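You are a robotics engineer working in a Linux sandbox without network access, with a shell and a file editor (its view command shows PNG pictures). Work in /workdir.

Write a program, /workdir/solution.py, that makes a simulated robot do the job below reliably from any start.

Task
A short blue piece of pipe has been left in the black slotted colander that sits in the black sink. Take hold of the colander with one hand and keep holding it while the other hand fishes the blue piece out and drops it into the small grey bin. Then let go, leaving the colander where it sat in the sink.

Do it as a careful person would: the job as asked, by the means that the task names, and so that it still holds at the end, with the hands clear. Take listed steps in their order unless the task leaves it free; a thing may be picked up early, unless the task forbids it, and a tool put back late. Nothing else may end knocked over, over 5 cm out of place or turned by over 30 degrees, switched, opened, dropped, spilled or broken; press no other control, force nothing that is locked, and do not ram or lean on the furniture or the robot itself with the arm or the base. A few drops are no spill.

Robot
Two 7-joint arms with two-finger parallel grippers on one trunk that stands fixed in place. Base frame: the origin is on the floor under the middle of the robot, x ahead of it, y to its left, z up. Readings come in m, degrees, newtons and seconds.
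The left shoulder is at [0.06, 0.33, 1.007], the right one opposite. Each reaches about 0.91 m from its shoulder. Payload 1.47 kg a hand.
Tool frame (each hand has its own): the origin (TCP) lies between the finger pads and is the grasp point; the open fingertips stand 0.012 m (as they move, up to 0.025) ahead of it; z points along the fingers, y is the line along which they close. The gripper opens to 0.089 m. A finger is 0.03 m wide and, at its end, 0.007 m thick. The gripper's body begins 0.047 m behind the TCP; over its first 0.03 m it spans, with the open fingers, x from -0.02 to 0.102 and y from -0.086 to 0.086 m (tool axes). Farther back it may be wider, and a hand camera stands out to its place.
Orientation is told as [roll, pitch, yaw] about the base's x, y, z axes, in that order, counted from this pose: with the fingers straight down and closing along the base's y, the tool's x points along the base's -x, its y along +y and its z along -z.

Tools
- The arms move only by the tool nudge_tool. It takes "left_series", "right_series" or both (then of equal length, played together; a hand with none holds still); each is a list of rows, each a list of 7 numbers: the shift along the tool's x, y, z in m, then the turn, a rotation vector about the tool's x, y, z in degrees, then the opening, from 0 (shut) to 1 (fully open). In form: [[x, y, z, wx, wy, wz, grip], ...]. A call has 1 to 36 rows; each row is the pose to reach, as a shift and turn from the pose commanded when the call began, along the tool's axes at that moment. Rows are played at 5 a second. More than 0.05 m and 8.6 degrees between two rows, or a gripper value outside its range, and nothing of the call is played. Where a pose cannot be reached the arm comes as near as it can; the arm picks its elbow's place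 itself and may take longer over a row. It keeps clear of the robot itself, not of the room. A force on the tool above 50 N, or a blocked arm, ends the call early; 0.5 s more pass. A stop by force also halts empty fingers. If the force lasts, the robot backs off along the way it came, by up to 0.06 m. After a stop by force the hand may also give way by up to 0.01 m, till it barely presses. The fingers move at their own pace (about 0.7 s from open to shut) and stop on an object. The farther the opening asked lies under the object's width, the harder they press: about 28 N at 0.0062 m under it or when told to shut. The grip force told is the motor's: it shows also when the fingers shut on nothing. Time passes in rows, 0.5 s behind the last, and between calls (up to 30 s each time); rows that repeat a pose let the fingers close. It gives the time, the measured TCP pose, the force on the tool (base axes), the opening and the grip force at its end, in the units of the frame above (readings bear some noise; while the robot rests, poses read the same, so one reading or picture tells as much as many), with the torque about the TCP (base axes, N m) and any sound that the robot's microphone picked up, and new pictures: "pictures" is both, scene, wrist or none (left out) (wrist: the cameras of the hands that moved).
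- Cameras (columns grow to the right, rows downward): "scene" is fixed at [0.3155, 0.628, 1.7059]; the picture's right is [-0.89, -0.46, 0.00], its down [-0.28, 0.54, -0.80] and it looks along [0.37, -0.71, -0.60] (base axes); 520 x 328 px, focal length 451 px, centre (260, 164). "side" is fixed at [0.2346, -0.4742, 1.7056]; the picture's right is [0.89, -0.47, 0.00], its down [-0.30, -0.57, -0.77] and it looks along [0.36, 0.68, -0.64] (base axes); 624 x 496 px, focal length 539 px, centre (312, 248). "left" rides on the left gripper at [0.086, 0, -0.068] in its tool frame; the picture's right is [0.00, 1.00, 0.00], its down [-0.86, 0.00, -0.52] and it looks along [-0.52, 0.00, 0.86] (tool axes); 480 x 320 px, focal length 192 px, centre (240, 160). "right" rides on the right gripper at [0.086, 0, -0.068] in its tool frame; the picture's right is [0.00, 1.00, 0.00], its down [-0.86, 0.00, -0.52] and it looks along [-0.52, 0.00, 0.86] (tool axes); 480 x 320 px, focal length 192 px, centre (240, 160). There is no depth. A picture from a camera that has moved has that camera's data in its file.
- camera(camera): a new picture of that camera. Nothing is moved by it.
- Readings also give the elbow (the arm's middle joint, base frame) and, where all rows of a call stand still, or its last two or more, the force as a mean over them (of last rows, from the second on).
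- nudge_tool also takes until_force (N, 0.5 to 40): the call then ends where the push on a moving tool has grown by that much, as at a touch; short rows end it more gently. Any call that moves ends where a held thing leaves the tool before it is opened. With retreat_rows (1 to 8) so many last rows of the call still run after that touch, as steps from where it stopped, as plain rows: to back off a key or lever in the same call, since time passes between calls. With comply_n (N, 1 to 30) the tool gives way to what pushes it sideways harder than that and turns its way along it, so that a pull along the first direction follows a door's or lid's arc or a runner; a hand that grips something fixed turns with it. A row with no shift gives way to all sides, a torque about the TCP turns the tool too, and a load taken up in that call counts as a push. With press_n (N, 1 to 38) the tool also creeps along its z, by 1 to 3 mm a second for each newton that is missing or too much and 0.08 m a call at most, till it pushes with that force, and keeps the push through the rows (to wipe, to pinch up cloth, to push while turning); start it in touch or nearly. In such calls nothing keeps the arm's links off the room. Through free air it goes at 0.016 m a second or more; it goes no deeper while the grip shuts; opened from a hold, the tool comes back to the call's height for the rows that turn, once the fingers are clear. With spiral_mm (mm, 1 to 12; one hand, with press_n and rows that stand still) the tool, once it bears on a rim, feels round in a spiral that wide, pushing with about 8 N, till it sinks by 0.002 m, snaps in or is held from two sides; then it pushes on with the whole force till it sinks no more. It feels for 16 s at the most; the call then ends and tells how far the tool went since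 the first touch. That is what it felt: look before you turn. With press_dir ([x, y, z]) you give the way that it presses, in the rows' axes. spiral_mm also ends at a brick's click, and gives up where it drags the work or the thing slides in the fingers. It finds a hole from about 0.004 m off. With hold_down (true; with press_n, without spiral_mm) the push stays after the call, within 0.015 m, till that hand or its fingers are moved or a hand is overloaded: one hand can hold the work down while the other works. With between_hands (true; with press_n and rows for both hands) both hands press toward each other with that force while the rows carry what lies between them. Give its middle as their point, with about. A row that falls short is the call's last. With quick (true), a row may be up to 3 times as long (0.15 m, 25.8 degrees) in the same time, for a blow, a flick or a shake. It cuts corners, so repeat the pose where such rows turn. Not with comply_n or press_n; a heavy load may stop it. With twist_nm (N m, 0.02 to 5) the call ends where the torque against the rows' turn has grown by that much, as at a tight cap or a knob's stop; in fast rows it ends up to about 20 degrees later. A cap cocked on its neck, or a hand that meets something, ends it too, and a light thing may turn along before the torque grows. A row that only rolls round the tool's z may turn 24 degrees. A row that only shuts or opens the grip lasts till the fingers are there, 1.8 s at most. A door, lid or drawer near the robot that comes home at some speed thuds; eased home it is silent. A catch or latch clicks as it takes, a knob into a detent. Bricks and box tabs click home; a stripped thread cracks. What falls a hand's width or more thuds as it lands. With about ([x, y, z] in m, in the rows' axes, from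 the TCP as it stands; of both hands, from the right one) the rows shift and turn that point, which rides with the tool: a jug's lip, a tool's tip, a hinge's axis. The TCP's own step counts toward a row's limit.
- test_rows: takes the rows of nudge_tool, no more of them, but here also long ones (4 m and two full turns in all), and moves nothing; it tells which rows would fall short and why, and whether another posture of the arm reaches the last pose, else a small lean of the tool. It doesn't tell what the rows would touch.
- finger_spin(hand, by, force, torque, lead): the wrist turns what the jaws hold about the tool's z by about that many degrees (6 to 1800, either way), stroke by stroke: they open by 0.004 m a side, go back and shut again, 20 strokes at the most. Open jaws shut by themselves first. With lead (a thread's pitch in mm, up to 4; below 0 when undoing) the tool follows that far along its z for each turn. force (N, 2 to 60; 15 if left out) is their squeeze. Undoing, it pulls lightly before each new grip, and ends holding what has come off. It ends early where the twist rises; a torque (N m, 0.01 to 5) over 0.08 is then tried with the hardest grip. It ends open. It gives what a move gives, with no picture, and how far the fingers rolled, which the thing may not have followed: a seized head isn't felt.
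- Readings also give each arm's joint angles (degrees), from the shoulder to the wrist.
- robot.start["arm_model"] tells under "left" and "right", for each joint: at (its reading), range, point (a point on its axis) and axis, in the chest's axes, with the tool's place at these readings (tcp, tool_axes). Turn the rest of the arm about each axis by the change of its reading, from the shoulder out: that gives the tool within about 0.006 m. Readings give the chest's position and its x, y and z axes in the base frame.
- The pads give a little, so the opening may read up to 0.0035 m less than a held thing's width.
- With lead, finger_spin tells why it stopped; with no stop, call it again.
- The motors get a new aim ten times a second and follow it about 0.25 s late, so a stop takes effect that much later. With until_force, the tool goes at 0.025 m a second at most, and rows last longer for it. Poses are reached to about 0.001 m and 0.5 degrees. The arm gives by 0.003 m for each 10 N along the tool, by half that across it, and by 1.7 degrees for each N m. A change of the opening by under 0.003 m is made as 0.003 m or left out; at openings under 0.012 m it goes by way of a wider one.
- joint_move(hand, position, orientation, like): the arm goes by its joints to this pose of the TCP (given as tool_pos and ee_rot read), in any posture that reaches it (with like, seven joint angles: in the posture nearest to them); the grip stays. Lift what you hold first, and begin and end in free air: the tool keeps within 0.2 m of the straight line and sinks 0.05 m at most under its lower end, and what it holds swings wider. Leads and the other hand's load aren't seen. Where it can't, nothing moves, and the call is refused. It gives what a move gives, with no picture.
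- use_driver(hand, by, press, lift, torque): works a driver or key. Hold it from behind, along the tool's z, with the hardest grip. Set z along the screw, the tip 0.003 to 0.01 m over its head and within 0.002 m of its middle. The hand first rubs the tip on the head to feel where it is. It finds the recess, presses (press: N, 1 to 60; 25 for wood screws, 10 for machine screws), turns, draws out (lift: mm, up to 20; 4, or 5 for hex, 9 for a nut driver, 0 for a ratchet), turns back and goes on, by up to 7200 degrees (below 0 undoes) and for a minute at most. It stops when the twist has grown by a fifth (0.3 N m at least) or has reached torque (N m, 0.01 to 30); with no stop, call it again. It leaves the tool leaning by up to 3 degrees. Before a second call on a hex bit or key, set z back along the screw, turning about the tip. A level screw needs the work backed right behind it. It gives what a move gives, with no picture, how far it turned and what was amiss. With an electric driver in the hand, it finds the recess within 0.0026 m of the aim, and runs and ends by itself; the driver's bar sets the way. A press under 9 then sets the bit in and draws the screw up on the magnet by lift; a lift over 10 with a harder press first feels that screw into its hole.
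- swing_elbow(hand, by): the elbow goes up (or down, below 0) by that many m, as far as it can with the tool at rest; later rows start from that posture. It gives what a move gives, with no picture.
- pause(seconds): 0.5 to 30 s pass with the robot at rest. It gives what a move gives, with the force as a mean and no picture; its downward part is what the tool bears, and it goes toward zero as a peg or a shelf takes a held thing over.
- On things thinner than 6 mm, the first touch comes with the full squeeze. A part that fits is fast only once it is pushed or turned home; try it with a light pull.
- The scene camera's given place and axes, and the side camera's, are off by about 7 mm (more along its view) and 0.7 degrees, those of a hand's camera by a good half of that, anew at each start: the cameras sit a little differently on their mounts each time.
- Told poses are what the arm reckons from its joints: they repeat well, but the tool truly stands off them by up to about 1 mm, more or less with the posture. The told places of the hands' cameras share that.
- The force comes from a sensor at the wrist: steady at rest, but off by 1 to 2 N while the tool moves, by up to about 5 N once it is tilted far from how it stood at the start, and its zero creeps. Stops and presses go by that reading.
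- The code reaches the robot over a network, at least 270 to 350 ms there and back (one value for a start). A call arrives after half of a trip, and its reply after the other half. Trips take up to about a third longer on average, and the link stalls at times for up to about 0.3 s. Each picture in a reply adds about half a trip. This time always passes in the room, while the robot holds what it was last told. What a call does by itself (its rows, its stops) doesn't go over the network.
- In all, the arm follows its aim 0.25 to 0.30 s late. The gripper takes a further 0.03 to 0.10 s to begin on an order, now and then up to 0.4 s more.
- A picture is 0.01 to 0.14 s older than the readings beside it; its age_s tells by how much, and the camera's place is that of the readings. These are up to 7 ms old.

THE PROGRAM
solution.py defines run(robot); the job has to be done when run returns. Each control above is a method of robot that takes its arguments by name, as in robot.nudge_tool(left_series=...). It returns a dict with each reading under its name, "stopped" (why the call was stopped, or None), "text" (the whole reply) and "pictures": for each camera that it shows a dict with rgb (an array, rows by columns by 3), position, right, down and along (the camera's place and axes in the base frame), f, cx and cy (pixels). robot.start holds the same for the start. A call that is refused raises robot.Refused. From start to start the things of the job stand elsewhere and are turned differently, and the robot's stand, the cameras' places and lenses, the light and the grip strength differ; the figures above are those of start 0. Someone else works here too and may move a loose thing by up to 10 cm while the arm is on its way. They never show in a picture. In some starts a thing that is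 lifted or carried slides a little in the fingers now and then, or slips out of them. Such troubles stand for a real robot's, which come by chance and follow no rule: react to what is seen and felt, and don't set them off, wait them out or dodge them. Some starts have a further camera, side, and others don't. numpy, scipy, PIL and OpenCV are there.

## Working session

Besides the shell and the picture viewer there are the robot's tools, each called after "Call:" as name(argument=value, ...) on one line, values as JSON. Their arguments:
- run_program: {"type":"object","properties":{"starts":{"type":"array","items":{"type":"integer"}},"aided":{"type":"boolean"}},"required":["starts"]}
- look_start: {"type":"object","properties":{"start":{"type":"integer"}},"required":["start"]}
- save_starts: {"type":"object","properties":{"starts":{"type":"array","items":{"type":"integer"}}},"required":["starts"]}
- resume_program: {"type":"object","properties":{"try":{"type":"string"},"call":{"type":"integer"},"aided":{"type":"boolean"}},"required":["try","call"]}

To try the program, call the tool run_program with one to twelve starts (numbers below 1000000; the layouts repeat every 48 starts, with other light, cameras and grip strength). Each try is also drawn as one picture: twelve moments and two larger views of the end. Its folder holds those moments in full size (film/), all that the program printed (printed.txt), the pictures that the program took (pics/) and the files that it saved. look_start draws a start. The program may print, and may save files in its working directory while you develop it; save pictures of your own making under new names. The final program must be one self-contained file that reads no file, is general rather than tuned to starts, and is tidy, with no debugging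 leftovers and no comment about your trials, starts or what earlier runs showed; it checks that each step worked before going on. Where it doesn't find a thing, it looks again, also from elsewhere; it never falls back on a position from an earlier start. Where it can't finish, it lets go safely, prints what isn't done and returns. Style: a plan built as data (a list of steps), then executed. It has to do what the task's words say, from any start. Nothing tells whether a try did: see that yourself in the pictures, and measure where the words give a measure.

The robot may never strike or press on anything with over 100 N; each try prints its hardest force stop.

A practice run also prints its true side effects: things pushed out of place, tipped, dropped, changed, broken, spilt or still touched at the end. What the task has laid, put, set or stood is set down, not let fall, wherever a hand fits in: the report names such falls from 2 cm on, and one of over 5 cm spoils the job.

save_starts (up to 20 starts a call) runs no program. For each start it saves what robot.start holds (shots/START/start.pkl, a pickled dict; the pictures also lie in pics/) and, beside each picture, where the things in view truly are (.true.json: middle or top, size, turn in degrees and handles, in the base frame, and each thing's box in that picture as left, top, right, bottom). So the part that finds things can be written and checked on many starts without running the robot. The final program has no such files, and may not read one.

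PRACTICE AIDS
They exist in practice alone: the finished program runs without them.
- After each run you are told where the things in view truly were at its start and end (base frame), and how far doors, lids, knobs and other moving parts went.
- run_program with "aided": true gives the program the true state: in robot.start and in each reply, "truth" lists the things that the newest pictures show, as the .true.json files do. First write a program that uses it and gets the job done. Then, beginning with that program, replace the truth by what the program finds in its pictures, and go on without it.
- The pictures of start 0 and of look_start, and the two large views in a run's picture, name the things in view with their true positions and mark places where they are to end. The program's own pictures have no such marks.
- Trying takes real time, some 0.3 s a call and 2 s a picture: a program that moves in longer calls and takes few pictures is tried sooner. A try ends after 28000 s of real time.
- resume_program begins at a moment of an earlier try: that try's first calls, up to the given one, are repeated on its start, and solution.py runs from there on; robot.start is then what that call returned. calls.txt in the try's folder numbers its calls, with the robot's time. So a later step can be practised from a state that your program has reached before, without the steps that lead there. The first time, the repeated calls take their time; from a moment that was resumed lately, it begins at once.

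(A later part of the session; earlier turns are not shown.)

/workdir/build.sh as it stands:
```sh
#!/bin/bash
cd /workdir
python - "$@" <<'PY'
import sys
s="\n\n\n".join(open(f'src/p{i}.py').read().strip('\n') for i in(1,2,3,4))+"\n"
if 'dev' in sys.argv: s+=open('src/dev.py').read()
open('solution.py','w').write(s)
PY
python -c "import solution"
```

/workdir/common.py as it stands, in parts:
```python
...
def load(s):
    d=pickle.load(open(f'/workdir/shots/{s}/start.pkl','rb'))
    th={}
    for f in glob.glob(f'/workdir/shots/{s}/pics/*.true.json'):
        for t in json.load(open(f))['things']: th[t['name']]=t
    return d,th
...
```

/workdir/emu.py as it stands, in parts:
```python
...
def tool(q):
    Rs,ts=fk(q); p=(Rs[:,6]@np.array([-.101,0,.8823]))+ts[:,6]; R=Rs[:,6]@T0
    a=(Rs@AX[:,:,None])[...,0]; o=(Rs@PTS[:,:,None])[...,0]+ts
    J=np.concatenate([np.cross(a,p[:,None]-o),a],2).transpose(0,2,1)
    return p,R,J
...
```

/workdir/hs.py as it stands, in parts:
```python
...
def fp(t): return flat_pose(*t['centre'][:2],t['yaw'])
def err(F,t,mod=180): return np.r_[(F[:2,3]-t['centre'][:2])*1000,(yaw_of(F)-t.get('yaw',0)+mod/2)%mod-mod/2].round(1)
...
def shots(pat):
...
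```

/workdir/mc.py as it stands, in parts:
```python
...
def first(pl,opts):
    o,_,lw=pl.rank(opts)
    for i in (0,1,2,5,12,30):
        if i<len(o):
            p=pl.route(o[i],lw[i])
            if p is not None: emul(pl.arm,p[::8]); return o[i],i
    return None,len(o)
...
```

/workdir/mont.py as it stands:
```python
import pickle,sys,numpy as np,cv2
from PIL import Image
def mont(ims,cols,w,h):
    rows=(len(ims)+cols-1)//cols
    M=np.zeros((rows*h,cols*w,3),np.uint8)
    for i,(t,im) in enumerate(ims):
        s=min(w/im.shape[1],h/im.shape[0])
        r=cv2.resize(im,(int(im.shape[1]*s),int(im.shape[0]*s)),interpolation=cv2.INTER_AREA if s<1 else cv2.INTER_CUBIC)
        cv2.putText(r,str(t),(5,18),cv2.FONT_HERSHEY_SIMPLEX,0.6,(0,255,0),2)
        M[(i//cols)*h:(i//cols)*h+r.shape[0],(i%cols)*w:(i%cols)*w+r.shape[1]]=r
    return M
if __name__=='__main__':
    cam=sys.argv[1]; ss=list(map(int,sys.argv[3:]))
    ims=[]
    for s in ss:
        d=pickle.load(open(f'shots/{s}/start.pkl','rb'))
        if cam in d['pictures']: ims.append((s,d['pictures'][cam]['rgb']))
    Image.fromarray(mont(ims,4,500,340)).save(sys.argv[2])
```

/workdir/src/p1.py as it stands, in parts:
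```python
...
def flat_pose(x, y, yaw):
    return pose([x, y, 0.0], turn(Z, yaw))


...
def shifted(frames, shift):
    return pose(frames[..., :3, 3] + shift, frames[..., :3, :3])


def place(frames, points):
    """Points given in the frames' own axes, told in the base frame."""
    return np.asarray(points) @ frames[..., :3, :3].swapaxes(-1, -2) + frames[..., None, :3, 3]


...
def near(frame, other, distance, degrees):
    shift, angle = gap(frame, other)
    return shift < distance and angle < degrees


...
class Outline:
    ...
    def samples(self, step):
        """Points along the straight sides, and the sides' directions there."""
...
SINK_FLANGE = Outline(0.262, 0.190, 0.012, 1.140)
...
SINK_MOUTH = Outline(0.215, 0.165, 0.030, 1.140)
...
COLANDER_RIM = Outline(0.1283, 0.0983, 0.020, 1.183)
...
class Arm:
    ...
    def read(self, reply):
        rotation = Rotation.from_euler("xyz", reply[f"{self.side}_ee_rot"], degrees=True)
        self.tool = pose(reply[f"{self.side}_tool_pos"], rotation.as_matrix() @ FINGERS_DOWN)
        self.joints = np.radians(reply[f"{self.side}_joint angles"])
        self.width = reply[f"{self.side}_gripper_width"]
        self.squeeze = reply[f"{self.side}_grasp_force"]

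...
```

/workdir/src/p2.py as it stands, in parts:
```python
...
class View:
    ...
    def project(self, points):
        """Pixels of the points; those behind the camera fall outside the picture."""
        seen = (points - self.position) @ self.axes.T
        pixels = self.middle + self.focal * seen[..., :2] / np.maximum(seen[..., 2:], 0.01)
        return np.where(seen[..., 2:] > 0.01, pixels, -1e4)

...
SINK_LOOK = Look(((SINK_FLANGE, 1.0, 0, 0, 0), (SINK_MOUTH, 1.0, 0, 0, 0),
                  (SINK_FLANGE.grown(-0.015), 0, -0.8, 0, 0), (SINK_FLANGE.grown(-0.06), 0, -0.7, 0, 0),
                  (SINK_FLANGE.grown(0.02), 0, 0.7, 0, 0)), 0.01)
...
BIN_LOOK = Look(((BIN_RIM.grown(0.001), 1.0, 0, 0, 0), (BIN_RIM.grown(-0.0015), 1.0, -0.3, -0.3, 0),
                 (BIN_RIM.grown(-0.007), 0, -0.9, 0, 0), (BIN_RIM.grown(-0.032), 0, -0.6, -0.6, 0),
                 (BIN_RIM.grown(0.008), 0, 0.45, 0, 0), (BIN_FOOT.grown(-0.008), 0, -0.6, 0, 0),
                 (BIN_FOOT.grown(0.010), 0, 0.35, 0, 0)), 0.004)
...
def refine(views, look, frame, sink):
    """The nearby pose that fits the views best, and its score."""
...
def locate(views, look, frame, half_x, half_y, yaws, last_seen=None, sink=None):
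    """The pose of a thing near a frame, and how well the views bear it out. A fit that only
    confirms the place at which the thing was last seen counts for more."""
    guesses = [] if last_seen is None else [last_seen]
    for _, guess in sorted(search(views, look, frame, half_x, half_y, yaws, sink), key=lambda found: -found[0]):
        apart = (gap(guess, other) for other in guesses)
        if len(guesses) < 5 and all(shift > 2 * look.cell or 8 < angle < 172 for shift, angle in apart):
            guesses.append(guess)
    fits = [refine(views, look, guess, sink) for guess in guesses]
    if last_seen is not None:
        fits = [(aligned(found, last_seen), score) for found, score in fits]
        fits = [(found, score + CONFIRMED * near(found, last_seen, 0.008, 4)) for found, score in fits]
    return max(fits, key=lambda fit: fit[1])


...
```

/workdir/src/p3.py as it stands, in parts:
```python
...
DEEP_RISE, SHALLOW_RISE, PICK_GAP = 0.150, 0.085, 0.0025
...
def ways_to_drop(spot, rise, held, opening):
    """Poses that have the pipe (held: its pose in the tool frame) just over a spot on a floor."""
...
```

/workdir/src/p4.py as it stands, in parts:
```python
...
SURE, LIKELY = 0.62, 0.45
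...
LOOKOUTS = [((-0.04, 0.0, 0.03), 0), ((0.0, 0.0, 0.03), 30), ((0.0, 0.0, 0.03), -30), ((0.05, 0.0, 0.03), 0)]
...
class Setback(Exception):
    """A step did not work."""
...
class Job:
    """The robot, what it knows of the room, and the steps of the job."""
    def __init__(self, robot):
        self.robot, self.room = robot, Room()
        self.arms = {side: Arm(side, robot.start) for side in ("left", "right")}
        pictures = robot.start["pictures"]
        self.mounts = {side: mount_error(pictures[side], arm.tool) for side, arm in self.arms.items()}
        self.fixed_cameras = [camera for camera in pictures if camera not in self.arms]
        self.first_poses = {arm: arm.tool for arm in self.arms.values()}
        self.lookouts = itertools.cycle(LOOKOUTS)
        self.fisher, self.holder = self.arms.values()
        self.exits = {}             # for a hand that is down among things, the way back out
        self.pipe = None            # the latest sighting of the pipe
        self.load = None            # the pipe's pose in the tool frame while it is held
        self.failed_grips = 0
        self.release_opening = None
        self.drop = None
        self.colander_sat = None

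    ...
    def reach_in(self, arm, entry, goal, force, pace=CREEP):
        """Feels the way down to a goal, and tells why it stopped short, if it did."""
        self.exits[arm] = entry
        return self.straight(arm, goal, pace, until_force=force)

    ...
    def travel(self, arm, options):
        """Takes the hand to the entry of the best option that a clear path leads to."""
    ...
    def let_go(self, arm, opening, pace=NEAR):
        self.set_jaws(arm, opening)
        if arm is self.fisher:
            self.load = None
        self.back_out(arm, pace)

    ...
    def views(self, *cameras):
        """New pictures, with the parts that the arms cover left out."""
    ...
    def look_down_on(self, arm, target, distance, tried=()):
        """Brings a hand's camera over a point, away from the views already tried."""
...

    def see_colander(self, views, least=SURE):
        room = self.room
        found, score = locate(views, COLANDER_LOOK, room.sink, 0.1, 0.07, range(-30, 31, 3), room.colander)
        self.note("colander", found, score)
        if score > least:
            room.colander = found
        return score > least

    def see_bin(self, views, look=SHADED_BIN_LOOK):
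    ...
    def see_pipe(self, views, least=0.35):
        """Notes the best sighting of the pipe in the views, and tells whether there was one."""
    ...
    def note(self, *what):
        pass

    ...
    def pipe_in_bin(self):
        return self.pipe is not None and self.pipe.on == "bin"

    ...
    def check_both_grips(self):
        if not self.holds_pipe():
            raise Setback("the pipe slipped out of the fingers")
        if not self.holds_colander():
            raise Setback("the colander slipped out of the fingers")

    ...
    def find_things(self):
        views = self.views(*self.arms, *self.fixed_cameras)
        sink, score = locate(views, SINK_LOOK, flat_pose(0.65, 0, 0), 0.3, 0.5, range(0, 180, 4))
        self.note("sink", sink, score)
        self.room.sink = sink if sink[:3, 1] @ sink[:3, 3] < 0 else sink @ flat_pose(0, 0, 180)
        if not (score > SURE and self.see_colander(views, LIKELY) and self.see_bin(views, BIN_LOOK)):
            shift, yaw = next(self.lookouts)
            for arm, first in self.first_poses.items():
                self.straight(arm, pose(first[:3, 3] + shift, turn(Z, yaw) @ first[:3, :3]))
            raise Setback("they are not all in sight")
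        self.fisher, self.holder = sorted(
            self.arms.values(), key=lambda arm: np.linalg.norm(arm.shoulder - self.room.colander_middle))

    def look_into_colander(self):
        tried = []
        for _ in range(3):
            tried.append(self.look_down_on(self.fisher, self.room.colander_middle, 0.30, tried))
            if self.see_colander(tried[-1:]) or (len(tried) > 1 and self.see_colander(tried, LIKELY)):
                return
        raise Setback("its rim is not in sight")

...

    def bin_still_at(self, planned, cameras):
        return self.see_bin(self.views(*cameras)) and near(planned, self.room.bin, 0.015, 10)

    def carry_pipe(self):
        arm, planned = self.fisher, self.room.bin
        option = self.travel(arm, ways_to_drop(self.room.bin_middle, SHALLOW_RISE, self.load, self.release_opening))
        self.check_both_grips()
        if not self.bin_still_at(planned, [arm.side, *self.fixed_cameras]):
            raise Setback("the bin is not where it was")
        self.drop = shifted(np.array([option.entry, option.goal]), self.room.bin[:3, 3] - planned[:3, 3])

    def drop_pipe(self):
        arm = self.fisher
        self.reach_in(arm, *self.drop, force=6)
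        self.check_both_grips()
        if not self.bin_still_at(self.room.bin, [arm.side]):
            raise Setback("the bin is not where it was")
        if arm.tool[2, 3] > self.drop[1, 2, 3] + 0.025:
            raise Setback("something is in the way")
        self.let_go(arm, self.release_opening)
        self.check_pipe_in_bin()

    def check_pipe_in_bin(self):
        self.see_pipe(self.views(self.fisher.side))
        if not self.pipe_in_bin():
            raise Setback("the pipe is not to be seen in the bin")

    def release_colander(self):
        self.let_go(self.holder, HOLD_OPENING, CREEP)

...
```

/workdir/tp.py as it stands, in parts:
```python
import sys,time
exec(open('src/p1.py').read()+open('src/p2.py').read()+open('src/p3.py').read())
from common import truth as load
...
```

Call:
save_starts(starts=[1080,1081,1082,1083,1084,1085,1086,1087,1088,1089,1090,1091,1092,1093,1094,1095])

```text
shots/1080: start.pkl, pics/000_scene.true.json, pics/000_right.true.json, pics/000_left.true.json, pics/000_side.true.json
shots/1081: start.pkl, pics/000_scene.true.json, pics/000_right.true.json, pics/000_left.true.json, pics/000_side.true.json
shots/1082: start.pkl, pics/000_scene.true.json, pics/000_right.true.json, pics/000_left.true.json, pics/000_side.true.json
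shots/1083: start.pkl, pics/000_scene.true.json, pics/000_right.true.json, pics/000_left.true.json, pics/000_side.true.json
shots/1084: start.pkl, pics/000_scene.true.json, pics/000_right.true.json, pics/000_left.true.json, pics/000_side.true.json
shots/1085: start.pkl, pics/000_scene.true.json, pics/000_right.true.json, pics/000_left.true.json, pics/000_side.true.json
shots/1086: start.pkl, pics/000_scene.true.json, pics/000_right.true.json, pics/000_left.true.json, pics/000_side.true.json
shots/1087: start.pkl, pics/000_scene.true.json, pics/000_right.true.json, pics/000_left.true.json, pics/000_side.true.json
shots/1088: start.pkl, pics/000_scene.true.json, pics/000_right.true.json, pics/000_left.true.json
shots/1089: start.pkl, pics/000_scene.true.json, pics/000_right.true.json, pics/000_left.true.json, pics/000_side.true.json
shots/1090: start.pkl, pics/000_scene.true.json, pics/000_right.true.json, pics/000_left.true.json, pics/000_side.true.json
shots/1091: start.pkl, pics/000_scene.true.json, pics/000_right.true.json, pics/000_left.true.json, pics/000_side.true.json
shots/1092: start.pkl, pics/000_scene.true.json, pics/000_right.true.json, pics/000_left.true.json, pics/000_side.true.json
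shots/1093: start.pkl, pics/000_scene.true.json, pics/000_right.true.json, pics/000_left.true.json, pics/000_side.true.json
shots/1094: start.pkl, pics/000_scene.true.json, pics/000_right.true.json, pics/000_left.true.json, pics/000_side.true.json
shots/1095: start.pkl, pics/000_scene.true.json, pics/000_right.true.json, pics/000_left.true.json, pics/000_side.true.json
```

```bash
cd /workdir && cat > t3.py <<'E'
# start pictures through the job's own finder
from hs import *
class F2:
    def __init__(s,d): s.start=d
    def camera(s,camera): return s.start
A=[]
for s in map(int,sys.argv[1:]):
    d,th=load(s); th0=load(s%48)[1]; th={**th0,**th}; job=Job(F2(d)); out=[]
    job.note=lambda n,F,sc: out.append((n,err(F,th[{'sink':'flanged sink','colander':'sink colander','bin':'parts bin'}[n]]),round(float(sc),2)))
    try: job.find_things()
    except Exception as e: print(s,'FAIL',out); continue
    a=[x for n,e,sc in out for x in (np.hypot(*e[:2]),abs(e[2]),sc)]; A.append(a)
    if max(a[0::3])>12 or max(a[1::3])>4 or min(a[2::3])<.72: print(s,'side' in d['pictures'],out)
print(len(A),'\n',np.percentile(A,[0,5,50,95,100],axis=0).T)
E
export OMP_NUM_THREADS=1 OPENBLAS_NUM_THREADS=1; (python t3.py $(seq 1000 1047) > /tmp/a.txt 2>&1 & python t3.py $(seq 1048 1095) > /tmp/b.txt 2>&1; wait); cat /tmp/a.txt /tmp/b.txt
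```

```text
1004 FAIL [('sink', array([-16.7,  16.7,  -1.2]), 0.74), ('colander', array([-7.3,  4.9,  1.6]), 0.44)]
1024 True [('sink', array([-2.4, -1.3, -0.2]), 1.2), ('colander', array([15.5, 11.2, -0.7]), 0.87), ('bin', array([ 4.5, -1.5,  1. ]), 1.16)]
1029 True [('sink', array([2.3, 2. , 0.4]), 0.81), ('colander', array([-0.7,  1.3,  0. ]), 0.65), ('bin', array([-0.9, -2.3,  0.6]), 1.3)]
1040 True [('sink', array([-3.6, 47.9, -0.6]), 0.81), ('colander', array([-1.3,  1.4,  0.7]), 0.64), ('bin', array([-2.4, -1.7, -0.3]), 1.52)]
47 
 [[ 0.22  0.87  2.9   7.6  48.04]
 [ 0.    0.    0.2   0.77  0.9 ]
 [ 0.76  0.82  1.07  1.36  1.45]
 [ 0.76  1.04  3.56  7.62 19.12]
 [ 0.    0.03  0.6   1.37  1.7 ]
 [ 0.64  0.77  1.16  1.44  1.44]
 [ 0.1   0.53  2.39  4.34  5.16]
 [ 0.    0.    0.4   0.8   1.  ]
 [ 1.    1.14  1.37  1.54  1.65]]
1049 False [('sink', array([-3.3,  1.6,  1.2]), 0.96), ('colander', array([  6.9, -11.6,  -0.3]), 0.96), ('bin', array([ 1.1,  0.7, -0.4]), 1.42)]
1053 True [('sink', array([-1.5,  0.1, -0.3]), 0.74), ('colander', array([-7.9,  6. ,  0.3]), 0.69), ('bin', array([-3. ,  0.8, -1.2]), 1.16)]
1057 False [('sink', array([-11.2,  -4.8,  -0.5]), 0.85), ('colander', array([-11.9,  -2.9,  -1.1]), 0.85), ('bin', array([ 0.6, -3.3,  0.2]), 1.48)]
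1076 True [('sink', array([-5.6,  4.2,  0.3]), 0.84), ('colander', array([-9. ,  7.7,  1.2]), 0.58), ('bin', array([-3. ,  3.1,  0.6]), 1.13)]
48 
 [[ 0.61  0.81  3.47  7.73 12.19]
 [ 0.    0.    0.25  0.86  1.2 ]
 [ 0.74  0.84  1.14  1.32  1.37]
 [ 1.08  1.93  4.2  11.81 13.5 ]
 [ 0.    0.04  0.3   1.33  1.6 ]
 [ 0.58  0.74  1.15  1.44  1.57]
 [ 0.22  0.74  2.65  4.14  5.88]
 [ 0.1   0.1   0.4   0.86  1.2 ]
 [ 1.13  1.16  1.44  1.63  1.63]]
```

```bash
cd /workdir && cat > v10.py <<'E'
from hs import *
class F2:
    def __init__(s,d): s.start=d
    def camera(s,camera): return s.start
rows=[]
for s in map(int,sys.argv[1:]):
    d,th=load(s); job=Job(F2(d))
    try: job.find_things()
    except Exception as e: pass
    ims=[]
    for c in ('left','right','scene','side'):
        if c not in d['pictures']: ims.append(ims[0]*0); continue
        v=job.views(c)[0]; im=(255*(d['pictures'][c]['rgb']/255)**.7).astype(np.uint8).copy()
        for o,F,col in ((SINK_FLANGE,job.room.sink,(0,255,0)),(SINK_MOUTH,job.room.sink,(0,255,0)),(COLANDER_RIM,job.room.colander,(255,0,0))):
            if F is not None:
                for p in v.project(place(F,o.samples(.02)[0])): cv2.circle(im,tuple(int(x) for x in p),1,col,-1)
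        ims.append(cv2.resize(im,(450,300)))
    rows.append(np.hstack(ims))
    V=job.views(*d['pictures']); T=fp(th['flanged sink']); r=refine(V,SINK_LOOK,T,None); print(s,err(r[0],th['flanged sink']),r[1])
Image.fromarray(np.vstack(rows)).save('view/b1.png')
E
python v10.py 1040 1004 1024
```

```text
1040 [-3.6  0.  -0.1] 0.7907166282546969
1004 [ 1.2 -2.8 -1.1] 0.732717288155353
1024 [-2.4 -1.  -0.2] 1.2016117946205265
```

View /workdir/view/b1.png

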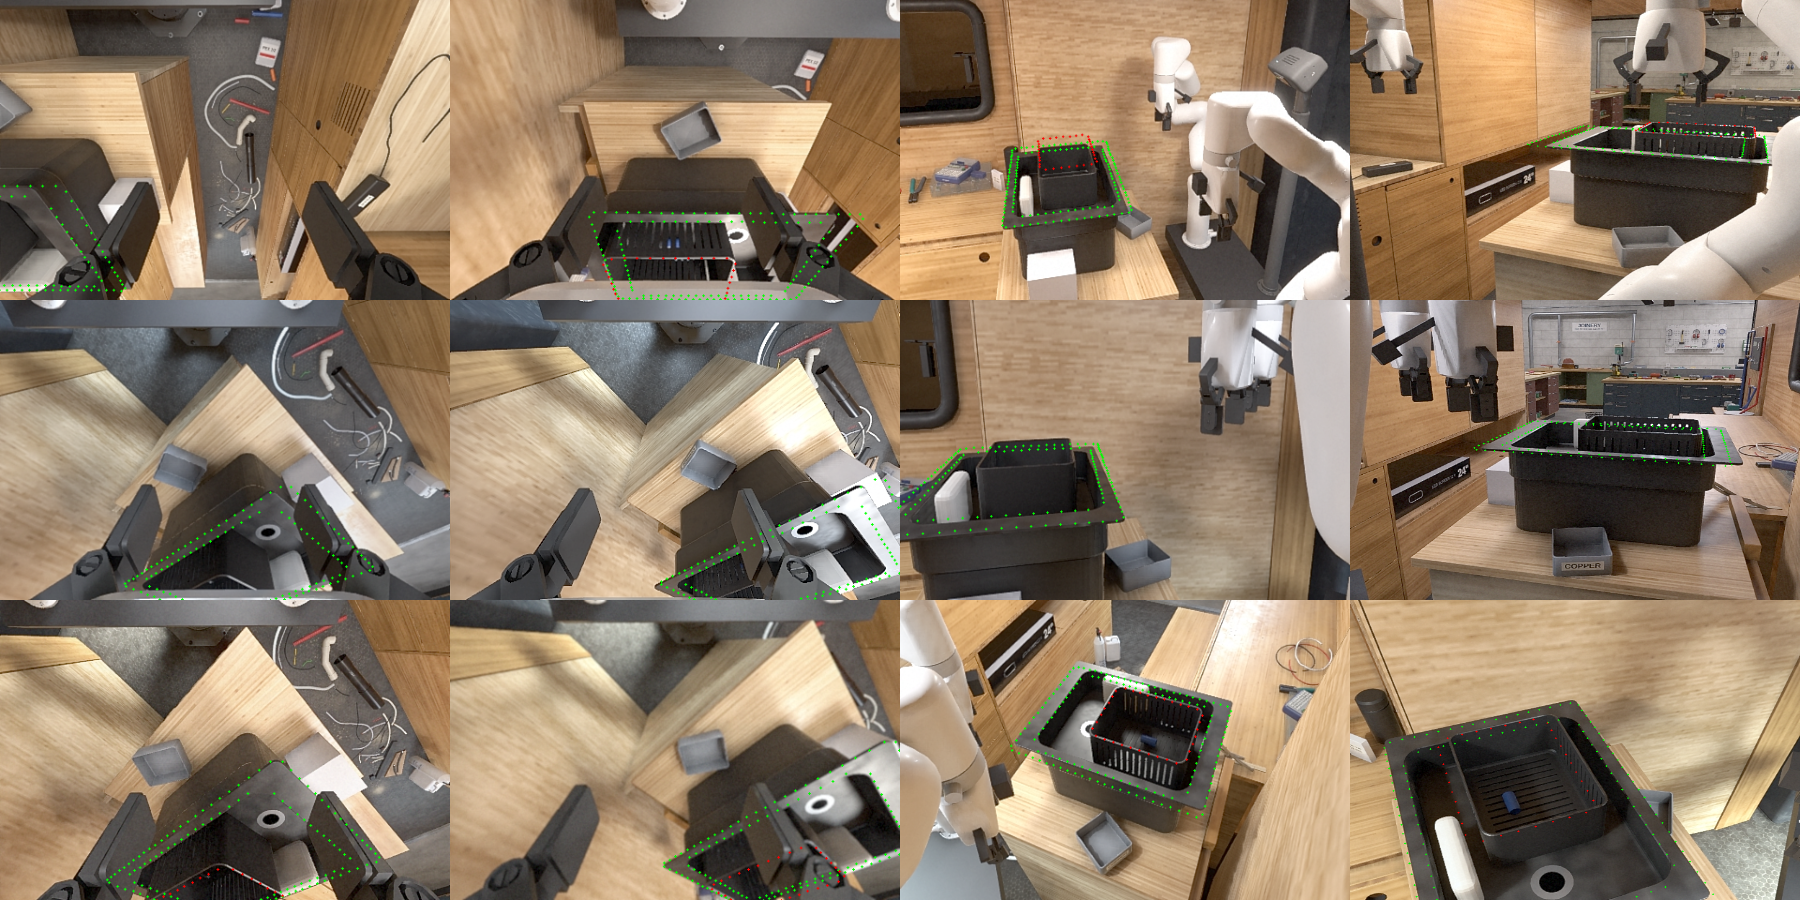

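```bash
cd /workdir && cat > t12.py <<'E'
from hs import *
A=[];done=set();first={}
for tag,job,c,mk,th,rgb in shots(sys.argv[1]):
    r,i=tag.split(':')[:2]; i=int(i)
    if r in done: continue
    if i<=len(job.robot.start['pictures']): first.setdefault(r,[]).append(mk()); continue
    done.add(r); v=mk(); out=[]
    for V in ([v],[v]+first[r]):
        F,s=locate(V,SINK_LOOK,job.room.sink@flat_pose(.045,-.02,2),.08,.08,range(-8,9,4)); e=err(F,th['flanged sink']); out+=[np.hypot(*e[:2]),abs(e[2]),s]
    A.append(out)
    if max(out[0],out[3])>8: print(tag,np.array(out))
print(len(A),'\n',np.percentile(A,[0,5,50,95,100],axis=0).T)
E
export OMP_NUM_THREADS=1 OPENBLAS_NUM_THREADS=1; (python t12.py 'runs/01[01]*' > /tmp/a.txt 2>&1 & python t12.py 'runs/01[34567]*' > /tmp/b.txt 2>&1; wait); cat /tmp/a.txt /tmp/b.txt
```

```text
011_start28:7:right [22.65  0.5   0.38  1.58  0.5   1.12]
011_start31:8:right [52.58  1.4   0.31  0.63  0.5   0.92]
011_start34:7:left [47.32  0.4   0.6   0.64  0.2   1.21]
011_start35:8:right [51.21  0.1   0.34  1.34  0.3   0.95]
011_start38:8:right [25.7   0.1   0.53  3.11  1.4   1.2 ]
24 
 [[ 0.72  1.38  3.34 50.63 52.58]
 [ 0.    0.    0.3   0.95  1.4 ]
 [ 0.31  0.34  0.65  0.82  0.83]
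 [ 0.32  0.63  1.89  3.95  4.52]
 [ 0.    0.    0.3   0.68  1.4 ]
 [ 0.92  0.97  1.19  1.37  1.41]]
015_start0:7:left [46.42  0.4   0.77  2.19  0.    1.19]
015_start16:7:left [48.01  0.    0.73  3.1   0.5   1.24]
017_start10:7:right [25.26  0.3   0.52  4.49  0.1   1.32]
32 
 [[ 0.73  1.09  2.99 34.78 48.01]
 [ 0.    0.    0.2   0.4   0.8 ]
 [ 0.38  0.55  0.67  0.91  0.92]
 [ 0.32  0.74  2.52  5.7   5.76]
 [ 0.    0.    0.2   0.5   0.9 ]
 [ 1.01  1.02  1.21  1.42  1.51]]
```

```bash
cd /workdir && python - <<'E'
s=open('src/p4.py').read()
s=s.replace('''    def see_colander(self, views, least=SURE):''','''    def see_sink(self, views):
        """The sink is fixed, so the earlier views of it count along with these."""
        self.sink_views += views
        found, score = locate(self.sink_views, SINK_LOOK, flat_pose(0.65, 0, 0), 0.3, 0.5, range(0, 180, 4))
        self.note("sink", found, score)
        if score > SURE:
            faces_robot = found[:3, 1] @ found[:3, 3] < 0
            self.room.sink = found if faces_robot else found @ flat_pose(0, 0, 180)
        return score > SURE

    def see_colander(self, views, least=SURE):''')
old=s[s.index("        sink, score = locate(views, SINK_LOOK"):s.index("            shift, yaw = next(self.lookouts)")]
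s=s.replace(old,'''        if not (self.see_sink(views) and self.see_colander(views, LIKELY) and self.see_bin(views, BIN_LOOK)):
''')
s=s.replace('''            tried.append(self.look_down_on(self.fisher, self.room.colander_middle, 0.30, tried))
''','''            tried.append(self.look_down_on(self.fisher, self.room.colander_middle, 0.30, tried))
            self.see_sink(tried[-1:])
''')
s=s.replace('''        self.lookouts = itertools.cycle(LOOKOUTS)
''','''        self.lookouts = itertools.cycle(LOOKOUTS)
        self.sink_views = []
''')
open('src/p4.py','w').write(s)
E
./build.sh dev
```

```text
(no output)
```

Call:
run_program(starts=[1004,1040,1024,1029,1053,1057,1076,1049], aided=true)

```text
start 1004: the program ran to its end; ended at 93 s after 48 calls; force stops 0; side effects: none; picture: runs/023_start1004/film.png
truly, at the start (base frame, m): sink colander middle [0.764, 0.113, 1.122], turned 135.0 degrees; parts bin middle [0.532, 0.006, 0.925], turned -28.0 degrees
truly, at the end (base frame, m): sink colander middle [0.766, 0.112, 1.122], turned 135.0 degrees; pipe offcut middle [0.537, 0.01, 0.915], turned 109.0 degrees; parts bin middle [0.532, 0.006, 0.925], turned -28.0 degrees; flanged sink middle [0.735, 0.17, 1.097], turned 135.0 degrees; sink bowl middle [0.732, 0.173, 0.977], turned 135.0 degrees; foam packing block middle [0.781, 0.3, 1.111]
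Could not find the sink, the colander and the bin: they are not all in sight.
Done: the pipe is in the bin and the colander is where it sat.
calls 48 time 90.8

start 1040: the program ran to its end; ended at 118 s after 52 calls; force stops 0; side effects: none; picture: runs/023_start1040/film.png
truly, at the start (base frame, m): sink colander middle [0.62, -0.31, 1.122], turned 90.0 degrees; pipe offcut middle [0.65, -0.31, 1.076], turned 90.0 degrees; parts bin middle [0.381, -0.255, 0.925], turned 28.0 degrees; flanged sink middle [0.64, -0.25, 1.097], turned 90.0 degrees
truly, at the end (base frame, m): sink colander middle [0.621, -0.311, 1.122], turned 89.0 degrees; pipe offcut middle [0.384, -0.267, 0.915], turned 102.0 degrees; parts bin middle [0.381, -0.255, 0.925], turned 28.0 degrees; flanged sink middle [0.64, -0.25, 1.097], turned 90.0 degrees; foam packing block middle [0.765, -0.19, 1.111]; sink bowl middle [0.64, -0.245, 0.977], turned 90.0 degrees; drain kit carton middle [0.7, 0.034, 0.957], turned 90.0 degrees
  MOVED pipe offcut 57mm to [  38.  -72. 1076.] yaw 89 call 21
Could not grip the pipe: it is not where it was.
Done: the pipe is in the bin and the colander is where it sat.
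calls 52 time 115.5

start 1024: the program ran to its end; ended at 98 s after 49 calls; force stops 0; side effects: none; picture: runs/023_start1024/film.png
truly, at the start (base frame, m): sink colander middle [0.693, 0.113, 1.122], turned 135.0 degrees; pipe offcut middle [0.714, 0.134, 1.076], turned 135.0 degrees; parts bin middle [0.501, -0.029, 0.925], turned 15.0 degrees; flanged sink middle [0.665, 0.17, 1.097], turned 135.0 degrees
truly, at the end (base frame, m): sink colander middle [0.69, 0.112, 1.122], turned 136.0 degrees; pipe offcut middle [0.529, -0.024, 0.915], turned 9.0 degrees; parts bin middle [0.501, -0.029, 0.925], turned 15.0 degrees; flanged sink middle [0.665, 0.17, 1.097], turned 135.0 degrees; sink bowl middle [0.661, 0.173, 0.977], turned 135.0 degrees; foam packing block middle [0.711, 0.3, 1.111]
  MOVED pipe offcut 50mm to [ -51.  -31. 1076.] yaw 0 call 19
Could not grip the pipe: it is not where it was.
Done: the pipe is in the bin and the colander is where it sat.
calls 49 time 96.6

start 1029: the program ran to its end; ended at 96 s after 44 calls; force stops 0; side effects: none; picture: runs/023_start1029/film.png
truly, at the start (base frame, m): sink colander middle [0.62, -0.26, 1.122], turned 90.0 degrees; pipe offcut middle [0.65, -0.26, 1.076], turned 90.0 degrees; parts bin middle [0.378, 0.087, 0.925], turned -60.0 degrees; flanged sink middle [0.64, -0.2, 1.097], turned 90.0 degrees
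truly, at the end (base frame, m): sink colander middle [0.618, -0.262, 1.122], turned 89.0 degrees; pipe offcut middle [0.383, 0.091, 0.915], turned 31.0 degrees; parts bin middle [0.378, 0.087, 0.925], turned -60.0 degrees; flanged sink middle [0.64, -0.2, 1.097], turned 90.0 degrees; foam packing block middle [0.765, -0.14, 1.111]; sink bowl middle [0.64, -0.195, 0.977], turned 90.0 degrees; drain kit carton middle [0.7, 0.084, 0.957], turned 90.0 degrees
Done: the pipe is in the bin and the colander is where it sat.
calls 44 time 94.5

start 1053: the program ran to its end; ended at 96 s after 45 calls; force stops 0; side effects: none; picture: runs/023_start1053/film.png
truly, at the start (base frame, m): sink colander middle [0.67, -0.21, 1.122], turned 90.0 degrees; pipe offcut middle [0.7, -0.21, 1.076], turned 90.0 degrees; parts bin middle [0.41, 0.042, 0.925], turned -6.0 degrees
truly, at the end (base frame, m): sink colander middle [0.67, -0.211, 1.122], turned 89.0 degrees; pipe offcut middle [0.403, 0.053, 0.915], turned 47.0 degrees; parts bin middle [0.41, 0.042, 0.925], turned -6.0 degrees; flanged sink middle [0.69, -0.15, 1.097], turned 90.0 degrees; foam packing block middle [0.815, -0.09, 1.111]; sink bowl middle [0.69, -0.145, 0.977], turned 90.0 degrees; drain kit carton middle [0.75, 0.134, 0.957], turned 90.0 degrees
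Done: the pipe is in the bin and the colander is where it sat.
calls 45 time 94.8

start 1057: the program ran to its end; ended at 99 s after 46 calls; force stops 0; side effects: none; picture: runs/023_start1057/film.png
truly, at the start (base frame, m): sink colander middle [0.67, -0.26, 1.122], turned 90.0 degrees; pipe offcut middle [0.7, -0.26, 1.076], turned 90.0 degrees; parts bin middle [0.42, -0.246, 0.925], turned 160.0 degrees
truly, at the end (base frame, m): sink colander middle [0.67, -0.26, 1.122], turned 90.0 degrees; pipe offcut middle [0.419, -0.254, 0.915], turned 117.0 degrees; parts bin middle [0.42, -0.246, 0.925], turned 160.0 degrees; flanged sink middle [0.69, -0.2, 1.097], turned 90.0 degrees; foam packing block middle [0.815, -0.14, 1.111]; sink bowl middle [0.69, -0.195, 0.977], turned 90.0 degrees
  MOVED pipe offcut 65mm to [ -64.  -41. 1076.] yaw 0 call 18
  MOVED pipe offcut 24mm to [ -88.  -45. 1076.] yaw 0 call 19
Could not grip the pipe: it is not where it was.
Done: the pipe is in the bin and the colander is where it sat.
calls 46 time 97.3

start 1076: the program ran to its end; ended at 127 s after 57 calls; force stops 0; side effects: none; picture: runs/023_start1076/film.png
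truly, at the start (base frame, m): sink colander middle [0.67, -0.26, 1.122], turned 90.0 degrees; pipe offcut middle [0.7, -0.26, 1.076], turned 90.0 degrees; parts bin middle [0.421, 0.025, 0.925], turned -102.0 degrees; flanged sink middle [0.69, -0.2, 1.097], turned 90.0 degrees
truly, at the end (base frame, m): sink colander middle [0.67, -0.259, 1.122], turned 91.0 degrees; pipe offcut middle [0.425, 0.032, 0.915], turned 75.0 degrees; parts bin middle [0.421, 0.025, 0.925], turned -102.0 degrees; flanged sink middle [0.69, -0.2, 1.097], turned 90.0 degrees; foam packing block middle [0.815, -0.14, 1.111]; sink bowl middle [0.69, -0.195, 0.977], turned 90.0 degrees; drain kit carton middle [0.75, 0.084, 0.957], turned 90.0 degrees
  stop@25 stopped in row 7 (right hand): the held thing left the tool; the comma [0.6883, -0.2628, 1.1651]
Could not lift the pipe out: the right hand was stopped on its way up: stopped in row 7 (right hand): the held thing left the tool; the commanded pose is now the measured one.
Done: the pipe is in the bin and the colander is where it sat.
calls 57 time 125.0

start 1049: the program ran to its end; ended at 110 s after 55 calls; force stops 0; side effects: none; picture: runs/023_start1049/film.png
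truly, at the start (base frame, m): sink colander middle [0.693, 0.113, 1.122], turned 135.0 degrees; pipe offcut middle [0.714, 0.134, 1.076], turned 135.0 degrees; parts bin middle [0.479, -0.02, 0.925], turned 105.0 degrees; flanged sink middle [0.665, 0.17, 1.097], turned 135.0 degrees
truly, at the end (base frame, m): sink colander middle [0.69, 0.111, 1.122], turned 136.0 degrees; pipe offcut middle [0.476, -0.016, 0.915], turned 16.0 degrees; parts bin middle [0.479, -0.02, 0.925], turned 105.0 degrees; flanged sink middle [0.665, 0.17, 1.097], turned 135.0 degrees; foam packing block middle [0.711, 0.3, 1.111]; sink bowl middle [0.661, 0.173, 0.977], turned 135.0 degrees
  MOVED pipe offcut 62mm to [  10.   31. 1076.] yaw 41 call 20
Could not grip the pipe: the fingers missed it.
Done: the pipe is in the bin and the colander is where it sat.
calls 55 time 108.1
```

```bash
cd /workdir && grep -h "see sink\|see colander" runs/023_start1004/trace.txt runs/023_start1040/trace.txt; sed -i 's/load(s)/load(s%48)/' rs.py; cat rs.py; python rs.py 'runs/023*'
```

```text
   4 see sink [0.72  0.191 0.   ] 136 [0.72] 
   4 see colander [0.72  0.154 0.   ] 135 [0.43] err [-43.7  40.7] yaw 0.4
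   10 see sink [0.737 0.167 0.   ] 134 [0.82] 
   10 see colander [0.757 0.117 0.   ] 136 [0.55] err [-7.2  4.4] yaw 1.2
   13 see sink [0.737 0.168 0.   ] 135 [1.04] err [ 1.5 -2. ] yaw -0.5
   13 see colander [0.762 0.114 0.   ] 135 [1.48] err [-2.3  0.7] yaw 0.1
   18 see colander [0.764 0.111 0.   ] 135 [1.68] err [-0.  -1.6] yaw 0.1
   48 see colander [0.766 0.107 0.   ] 134 [1.79] err [ 0.4 -5.4] yaw -0.6
   4 see sink [ 0.636 -0.202  0.   ] 89 [0.81] err [-3.5 47.5] yaw -0.8
   4 see colander [ 0.619 -0.308  0.   ] 91 [0.63] err [-1.2  1.6] yaw 0.7
   8 see sink [ 0.642 -0.251  0.   ] 90 [0.98] err [ 1.8 -0.8] yaw -0.4
   8 see colander [ 0.621 -0.313  0.   ] 90 [1.41] err [ 1.  -2.8] yaw -0.1
   14 see colander [ 0.62  -0.312  0.   ] 90 [1.55] err [ 0.4 -2.4] yaw -0.0
   52 see colander [ 0.62  -0.317  0.   ] 89 [1.56] err [-0.6 -6.1] yaw 0.0
# per-run summary from logs
from hs import *
import re
for f in sorted(glob.glob(sys.argv[1]+'/log.pkl')):
    L=pickle.load(open(f,'rb')); d=os.path.dirname(f); T=open(d+'/trace.txt').read()
    m=[float(x) for x in re.findall(r'margin (-?[\d.]+)',T)]
    th={t['name']:t for t in L[0][2].get('truth',[])}; b0=th.get('parts bin'); F=0; fall=None; pw={'left':0,'right':0}; hf=0
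    for i,(n,k,r) in enumerate(L[1:]):
        if n=='nudge_tool':
            h='left' if 'left_series' in k else 'right'; g=k[h+'_series'][-1][6]
            if pw[h]>.012 and g>0 and 'pipe offcut' in th: fall=th['pipe offcut']['centre'][2]-.915
            pw[h]=r[h+'_gripper_width'] if g==0 else 0
            F=max(F,*(np.linalg.norm(r[s+'_ft_force']) for s in('left','right')))
        th.update({t['name']:t for t in r.get('truth') or []})
    sc={n:min([float(x) for x in re.findall(r'see %s \[[^]]*\] -?\d+ \[(-?[\d.]+)'%n,T)] or [9]) for n in('sink','colander','bin','pipe')}
    print(d[5:],'margin %.2f'%min(m),'F %.1f'%F,'fall',fall and round(fall*1000),'binmove',b0 and (np.subtract(th['parts bin']['centre'],b0['centre'])*1000).round()[:2],sc.values().__repr__()[12:-1])
023_start1004 margin 0.61 F 7.3 fall 13 binmove [0. 0.] [0.72, 0.43, 1.01, 0.73]
023_start1024 margin 0.62 F 1.2 fall 20 binmove [0. 0.] [1.19, 0.88, 0.7, 0.54]
023_start1029 margin 0.44 F 1.2 fall 16 binmove [0. 0.] [0.84, 0.66, 1.16, 0.76]
023_start1040 margin 0.50 F 1.9 fall 18 binmove [0. 0.] [0.81, 0.63, 1.26, 0.78]
023_start1049 margin 0.87 F 2.5 fall 14 binmove [0. 0.] [0.95, 0.95, 0.69, 0.02]
023_start1053 margin 0.50 F 1.5 fall 12 binmove [0. 0.] [0.75, 0.69, 1.15, 0.76]
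023_start1057 margin 0.50 F 1.3 fall 8 binmove [0. 0.] [0.82, 0.82, 1.4, 0.1]
023_start1076 margin 0.55 F 1.1 fall 13 binmove [0. 0.] [0.84, 0.58, 1.13, 0.77]
```

```bash
cd /workdir && grep -h "see bin" runs/023_start1024/trace.txt runs/023_start1049/trace.txt; grep -v "route\|see" runs/023_start1004/trace.txt | cut -c1-150 | sed -n 8,22p; python - <<'E'
import pickle
L=pickle.load(open('/workdir/runs/023_start1004/log.pkl','rb'))
for i,(n,k,r) in enumerate(L):
    if n=='nudge_tool' and i>17: print(i,'left' if 'left_series' in k else 'right',r['left_ft_force'],r['right_ft_force'],[(t['centre'],t['yaw']) for t in r['truth'] if t['name']=='sink colander'])
E
```

```text
   4 see bin [ 0.506 -0.03   0.   ] -164 [1.17] err [ 4.6 -1.4] yaw 0.8
   34 see bin [ 0.504 -0.028  0.   ] -164 [1.23] err [2.5 0.6] yaw 1.3
   36 see bin [ 0.509 -0.029  0.   ] -163 [0.7] err [7.6 0.4] yaw 2.4
   3 see bin [ 0.48  -0.019  0.   ] -75 [1.43] err [1.2 0.7] yaw -0.3
   40 see bin [ 0.477 -0.018  0.   ] -76 [1.32] err [-2.3  2.1] yaw -0.9
   42 see bin [ 0.476 -0.018  0.   ] -75 [0.69] err [-2.9  1.6] yaw 0.1
20 t=37.1 right rows 14 pos [0.8197, -0.0153, 1.1837] J [ 21.  43.  -4.  48.  43.  39. -47.] w 0.0279 gf 0 F [-4.1, 5.0, -1.4] 
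21 t=38.8 right rows 2 pos [0.8195, -0.0151, 1.1838] J [ 21.  43.  -4.  48.  42.  39. -47.] w 0.0040 gf 21 F [-4.1, 4.9, -1.4] 
22 t=41.9 left rows 2 pos [0.7072, 0.131, 1.2593] J [ 24.  23. -11.  52.   6.  70.  -6.] w 0.0420 gf 0 F [-0.5, -0.7, -0.1] 
23 t=43.5 left rows 4 pos [0.7446, 0.1364, 1.2456] J [ 25.  26. -13.  53.   1.  62.  -4.] w 0.0420 gf 0 F [-0.7, -0.9, 0.1] 
25 t=47.1 left rows 10 pos [0.7706, 0.1312, 1.1434] J [ 22.  37. -11.  48.   3.  66.  -5.] w 0.0420 gf 0 F [-0.3, -0.6, 0.1] 
27 t=51.0 left rows 12 pos [0.78, 0.1321, 1.0962] J [ 22.  44. -11.  41.   3.  70.  -4.] w 0.0420 gf 0 F [-0.5, -0.7, 0.2] 
28 t=52.7 left rows 2 pos [0.7808, 0.1317, 1.0964] J [ 21.  45. -11.  39.   3.  72.  -4.] w 0.0216 gf 22 F [-0.4, -0.4, 0.6] 
29 t=56.1 left rows 13 pos [0.7463, 0.1338, 1.2455] J [ 25.  27. -12.  52.  -0.  62.  -2.] w 0.0216 gf 22 F [-0.8, -0.8, 0.0] 
30 t=62.8 left rows 21 pos [0.5254, -0.0064, 1.0297] J [ 44.  18.  -4.  84.  -9.  76. -34.] w 0.0212 gf 22 F [-0.1, -0.1, 0.4] 
34 t=69.2 left rows 19 pos [0.5308, -0.0009, 0.9484] J [ 42.  20.  -4.  95.  -9.  64. -33.] w 0.0212 gf 22 F [-0.2, -0.2, 0.2] 
36 t=71.3 left rows 2 pos [0.5308, -0.0009, 0.9482] J [ 42.  20.  -4.  95.  -9.  64. -33.] w 0.0416 gf 0 F [-0.1, -0.3, 0.2] 
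37 t=73.8 left rows 8 pos [0.5263, -0.0059, 1.0287] J [ 42.  18.  -3.  84.  -9.  77. -34.] w 0.0416 gf 0 F [-0.2, -0.2, 0.2] 
39 t=75.8 right rows 2 pos [0.8195, -0.0148, 1.1837] J [ 21.  43.  -4.  48.  43.  39. -47.] w 0.0279 gf 0 F [-3.9, 4.8, -1.8] 
40 t=79.5 right rows 14 pos [0.7914, -0.0431, 1.2286] J [ 19.  34.  -4.  55.  42.  42. -48.] w 0.0279 gf 0 F [-3.7, 5.2, -2.1] 
41 t=81.7 right rows 2 pos [0.7915, -0.0429, 1.2283] J [ 19.  34.  -4.  55.  42.  42. -48.] w 0.0640 gf 0 F [-3.8, 5.1, -2.1] 
19 right [-0.4, -0.6, -0.1] [-3.7, 4.8, -1.7] [([0.764, 0.113, 1.122], 135.0)]
20 right [-0.4, -0.7, -0.1] [-4.1, 5.0, -1.4] [([0.764, 0.113, 1.122], 135.0)]
21 right [-0.6, -0.6, -0.1] [-4.1, 4.9, -1.4] [([0.765, 0.111, 1.122], 135.0)]
22 left [-0.5, -0.7, -0.1] [-4.0, 4.7, -1.4] [([0.765, 0.111, 1.122], 135.0)]
23 left [-0.7, -0.9, 0.1] [-4.0, 5.2, -1.7] [([0.765, 0.111, 1.122], 135.0)]
25 left [-0.3, -0.6, 0.1] [-3.6, 4.9, -1.5] [([0.765, 0.112, 1.122], 135.0)]
27 left [-0.5, -0.7, 0.2] [-3.8, 4.9, -2.0] [([0.766, 0.112, 1.122], 135.0)]
28 left [-0.4, -0.4, 0.6] [-3.9, 4.7, -2.1] [([0.766, 0.112, 1.122], 135.0)]
29 left [-0.8, -0.8, 0.0] [-3.9, 5.0, -1.9] [([0.766, 0.112, 1.122], 135.0)]
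30 left [-0.1, -0.1, 0.4] [-3.2, 5.2, -1.8] [([0.766, 0.112, 1.122], 135.0)]
34 left [-0.2, -0.2, 0.2] [-3.2, 5.2, -1.7] [([0.766, 0.112, 1.122], 135.0)]
36 left [-0.1, -0.3, 0.2] [-4.0, 5.2, -1.5] [([0.766, 0.112, 1.122], 135.0)]
37 left [-0.2, -0.2, 0.2] [-4.3, 5.7, -1.5] [([0.766, 0.112, 1.122], 135.0)]
39 right [-0.2, -0.2, 0.2] [-3.9, 4.8, -1.8] [([0.766, 0.112, 1.122], 135.0)]
40 right [-0.3, -0.1, 0.2] [-3.7, 5.2, -2.1] [([0.766, 0.112, 1.122], 135.0)]
41 right [-0.2, -0.2, 0.1] [-3.8, 5.1, -2.1] [([0.766, 0.112, 1.122], 135.0)]
42 right [-0.3, -0.2, 0.2] [-3.5, 5.5, -3.2] [([0.766, 0.112, 1.122], 135.0)]
44 left [-0.3, -0.2, 0.2] [-3.6, 5.3, -2.9] [([0.766, 0.112, 1.122], 135.0)]
45 left [-0.8, -1.1, 0.1] [-3.5, 5.0, -2.9] [([0.766, 0.112, 1.122], 135.0)]
```

```bash
cd /workdir && python - <<'E'
s=open('src/p4.py').read()
old=s[s.index("    def bin_still_at("):s.index("    def release_colander(")]
new='''    def carry_pipe(self):
        arm, planned = self.fisher, self.room.bin
        option = self.travel(arm, ways_to_drop(self.room.bin_middle, SHALLOW_RISE, self.load, self.release_opening))
        self.check_both_grips()
        if not (self.see_bin(self.views(arm.side, *self.fixed_cameras)) and near(planned, self.room.bin, 0.015, 10)):
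            raise Setback("the bin is not where it was")
        self.drop = shifted(np.array([option.entry, option.goal]), self.room.bin[:3, 3] - planned[:3, 3])

    def drop_pipe(self):
        arm, planned = self.fisher, self.room.bin
        self.reach_in(arm, *self.drop, force=6)
        self.check_both_grips()
        if self.see_bin(self.views(arm.side)) and not near(planned, self.room.bin, 0.02, 15):
            raise Setback("the bin has moved")
        if arm.tool[2, 3] > self.drop[1, 2, 3] + 0.025:
            raise Setback("something is in the way")
        self.let_go(arm, self.release_opening)
        self.check_pipe_in_bin()

    def check_pipe_in_bin(self):
        views = self.views(self.fisher.side)
        if not (self.see_bin(views) and self.see_pipe(views) and self.pipe_in_bin()):
            raise Setback("the pipe is not to be seen in the bin")

'''
s=s.replace(old,new)
open('src/p4.py','w').write(s)
s=open('src/p2.py').read()
s=s.replace("CONFIRMED * near(found, last_seen, 0.008, 4)","CONFIRMED * near(found, last_seen, 0.012, 5)")
open('src/p2.py','w').write(s)
E
cat > t13.py <<'E'
from hs import *
A=[]
for tag,job,c,mk,th,rgb in shots(sys.argv[1]):
    T=th['pipe offcut']
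    if T['centre'][2]>.93 or job.load is not None or c not in job.arms or np.linalg.norm(job.arms[c].tool[:3,3]-job.room.bin_middle)>.3: continue
    N=[]; job.note=lambda *w:N.append(w); v=[mk()]; job.see_bin(v); job.see_pipe(v); e=err(N[0][1],th['parts bin'])
    A.append((N[0][2],np.hypot(*e[:2]),N[1][2]))
    if A[-1][0]<.9 or A[-1][1]>6 or not job.pipe_in_bin(): print(tag,np.array(A[-1]),job.pipe_in_bin())
print(len(A),'\n',np.percentile(A,[0,5,50,95,100],axis=0).T)
E
export OMP_NUM_THREADS=1 OPENBLAS_NUM_THREADS=1; (python t13.py 'runs/01[01]*' > /tmp/a.txt 2>&1 & python t13.py 'runs/0[12][3456]*' > /tmp/b.txt 2>&1; wait); cat /tmp/a.txt /tmp/b.txt
```

```text
72 
 [[1.24 1.44 1.92 2.19 2.26]
 [0.28 0.44 2.05 3.48 3.8 ]
 [0.6  0.75 0.83 0.85 0.86]]
93 
 [[1.01 1.19 1.86 2.18 2.24]
 [0.14 0.71 2.02 3.57 5.1 ]
 [0.54 0.72 0.82 0.85 0.87]]
```

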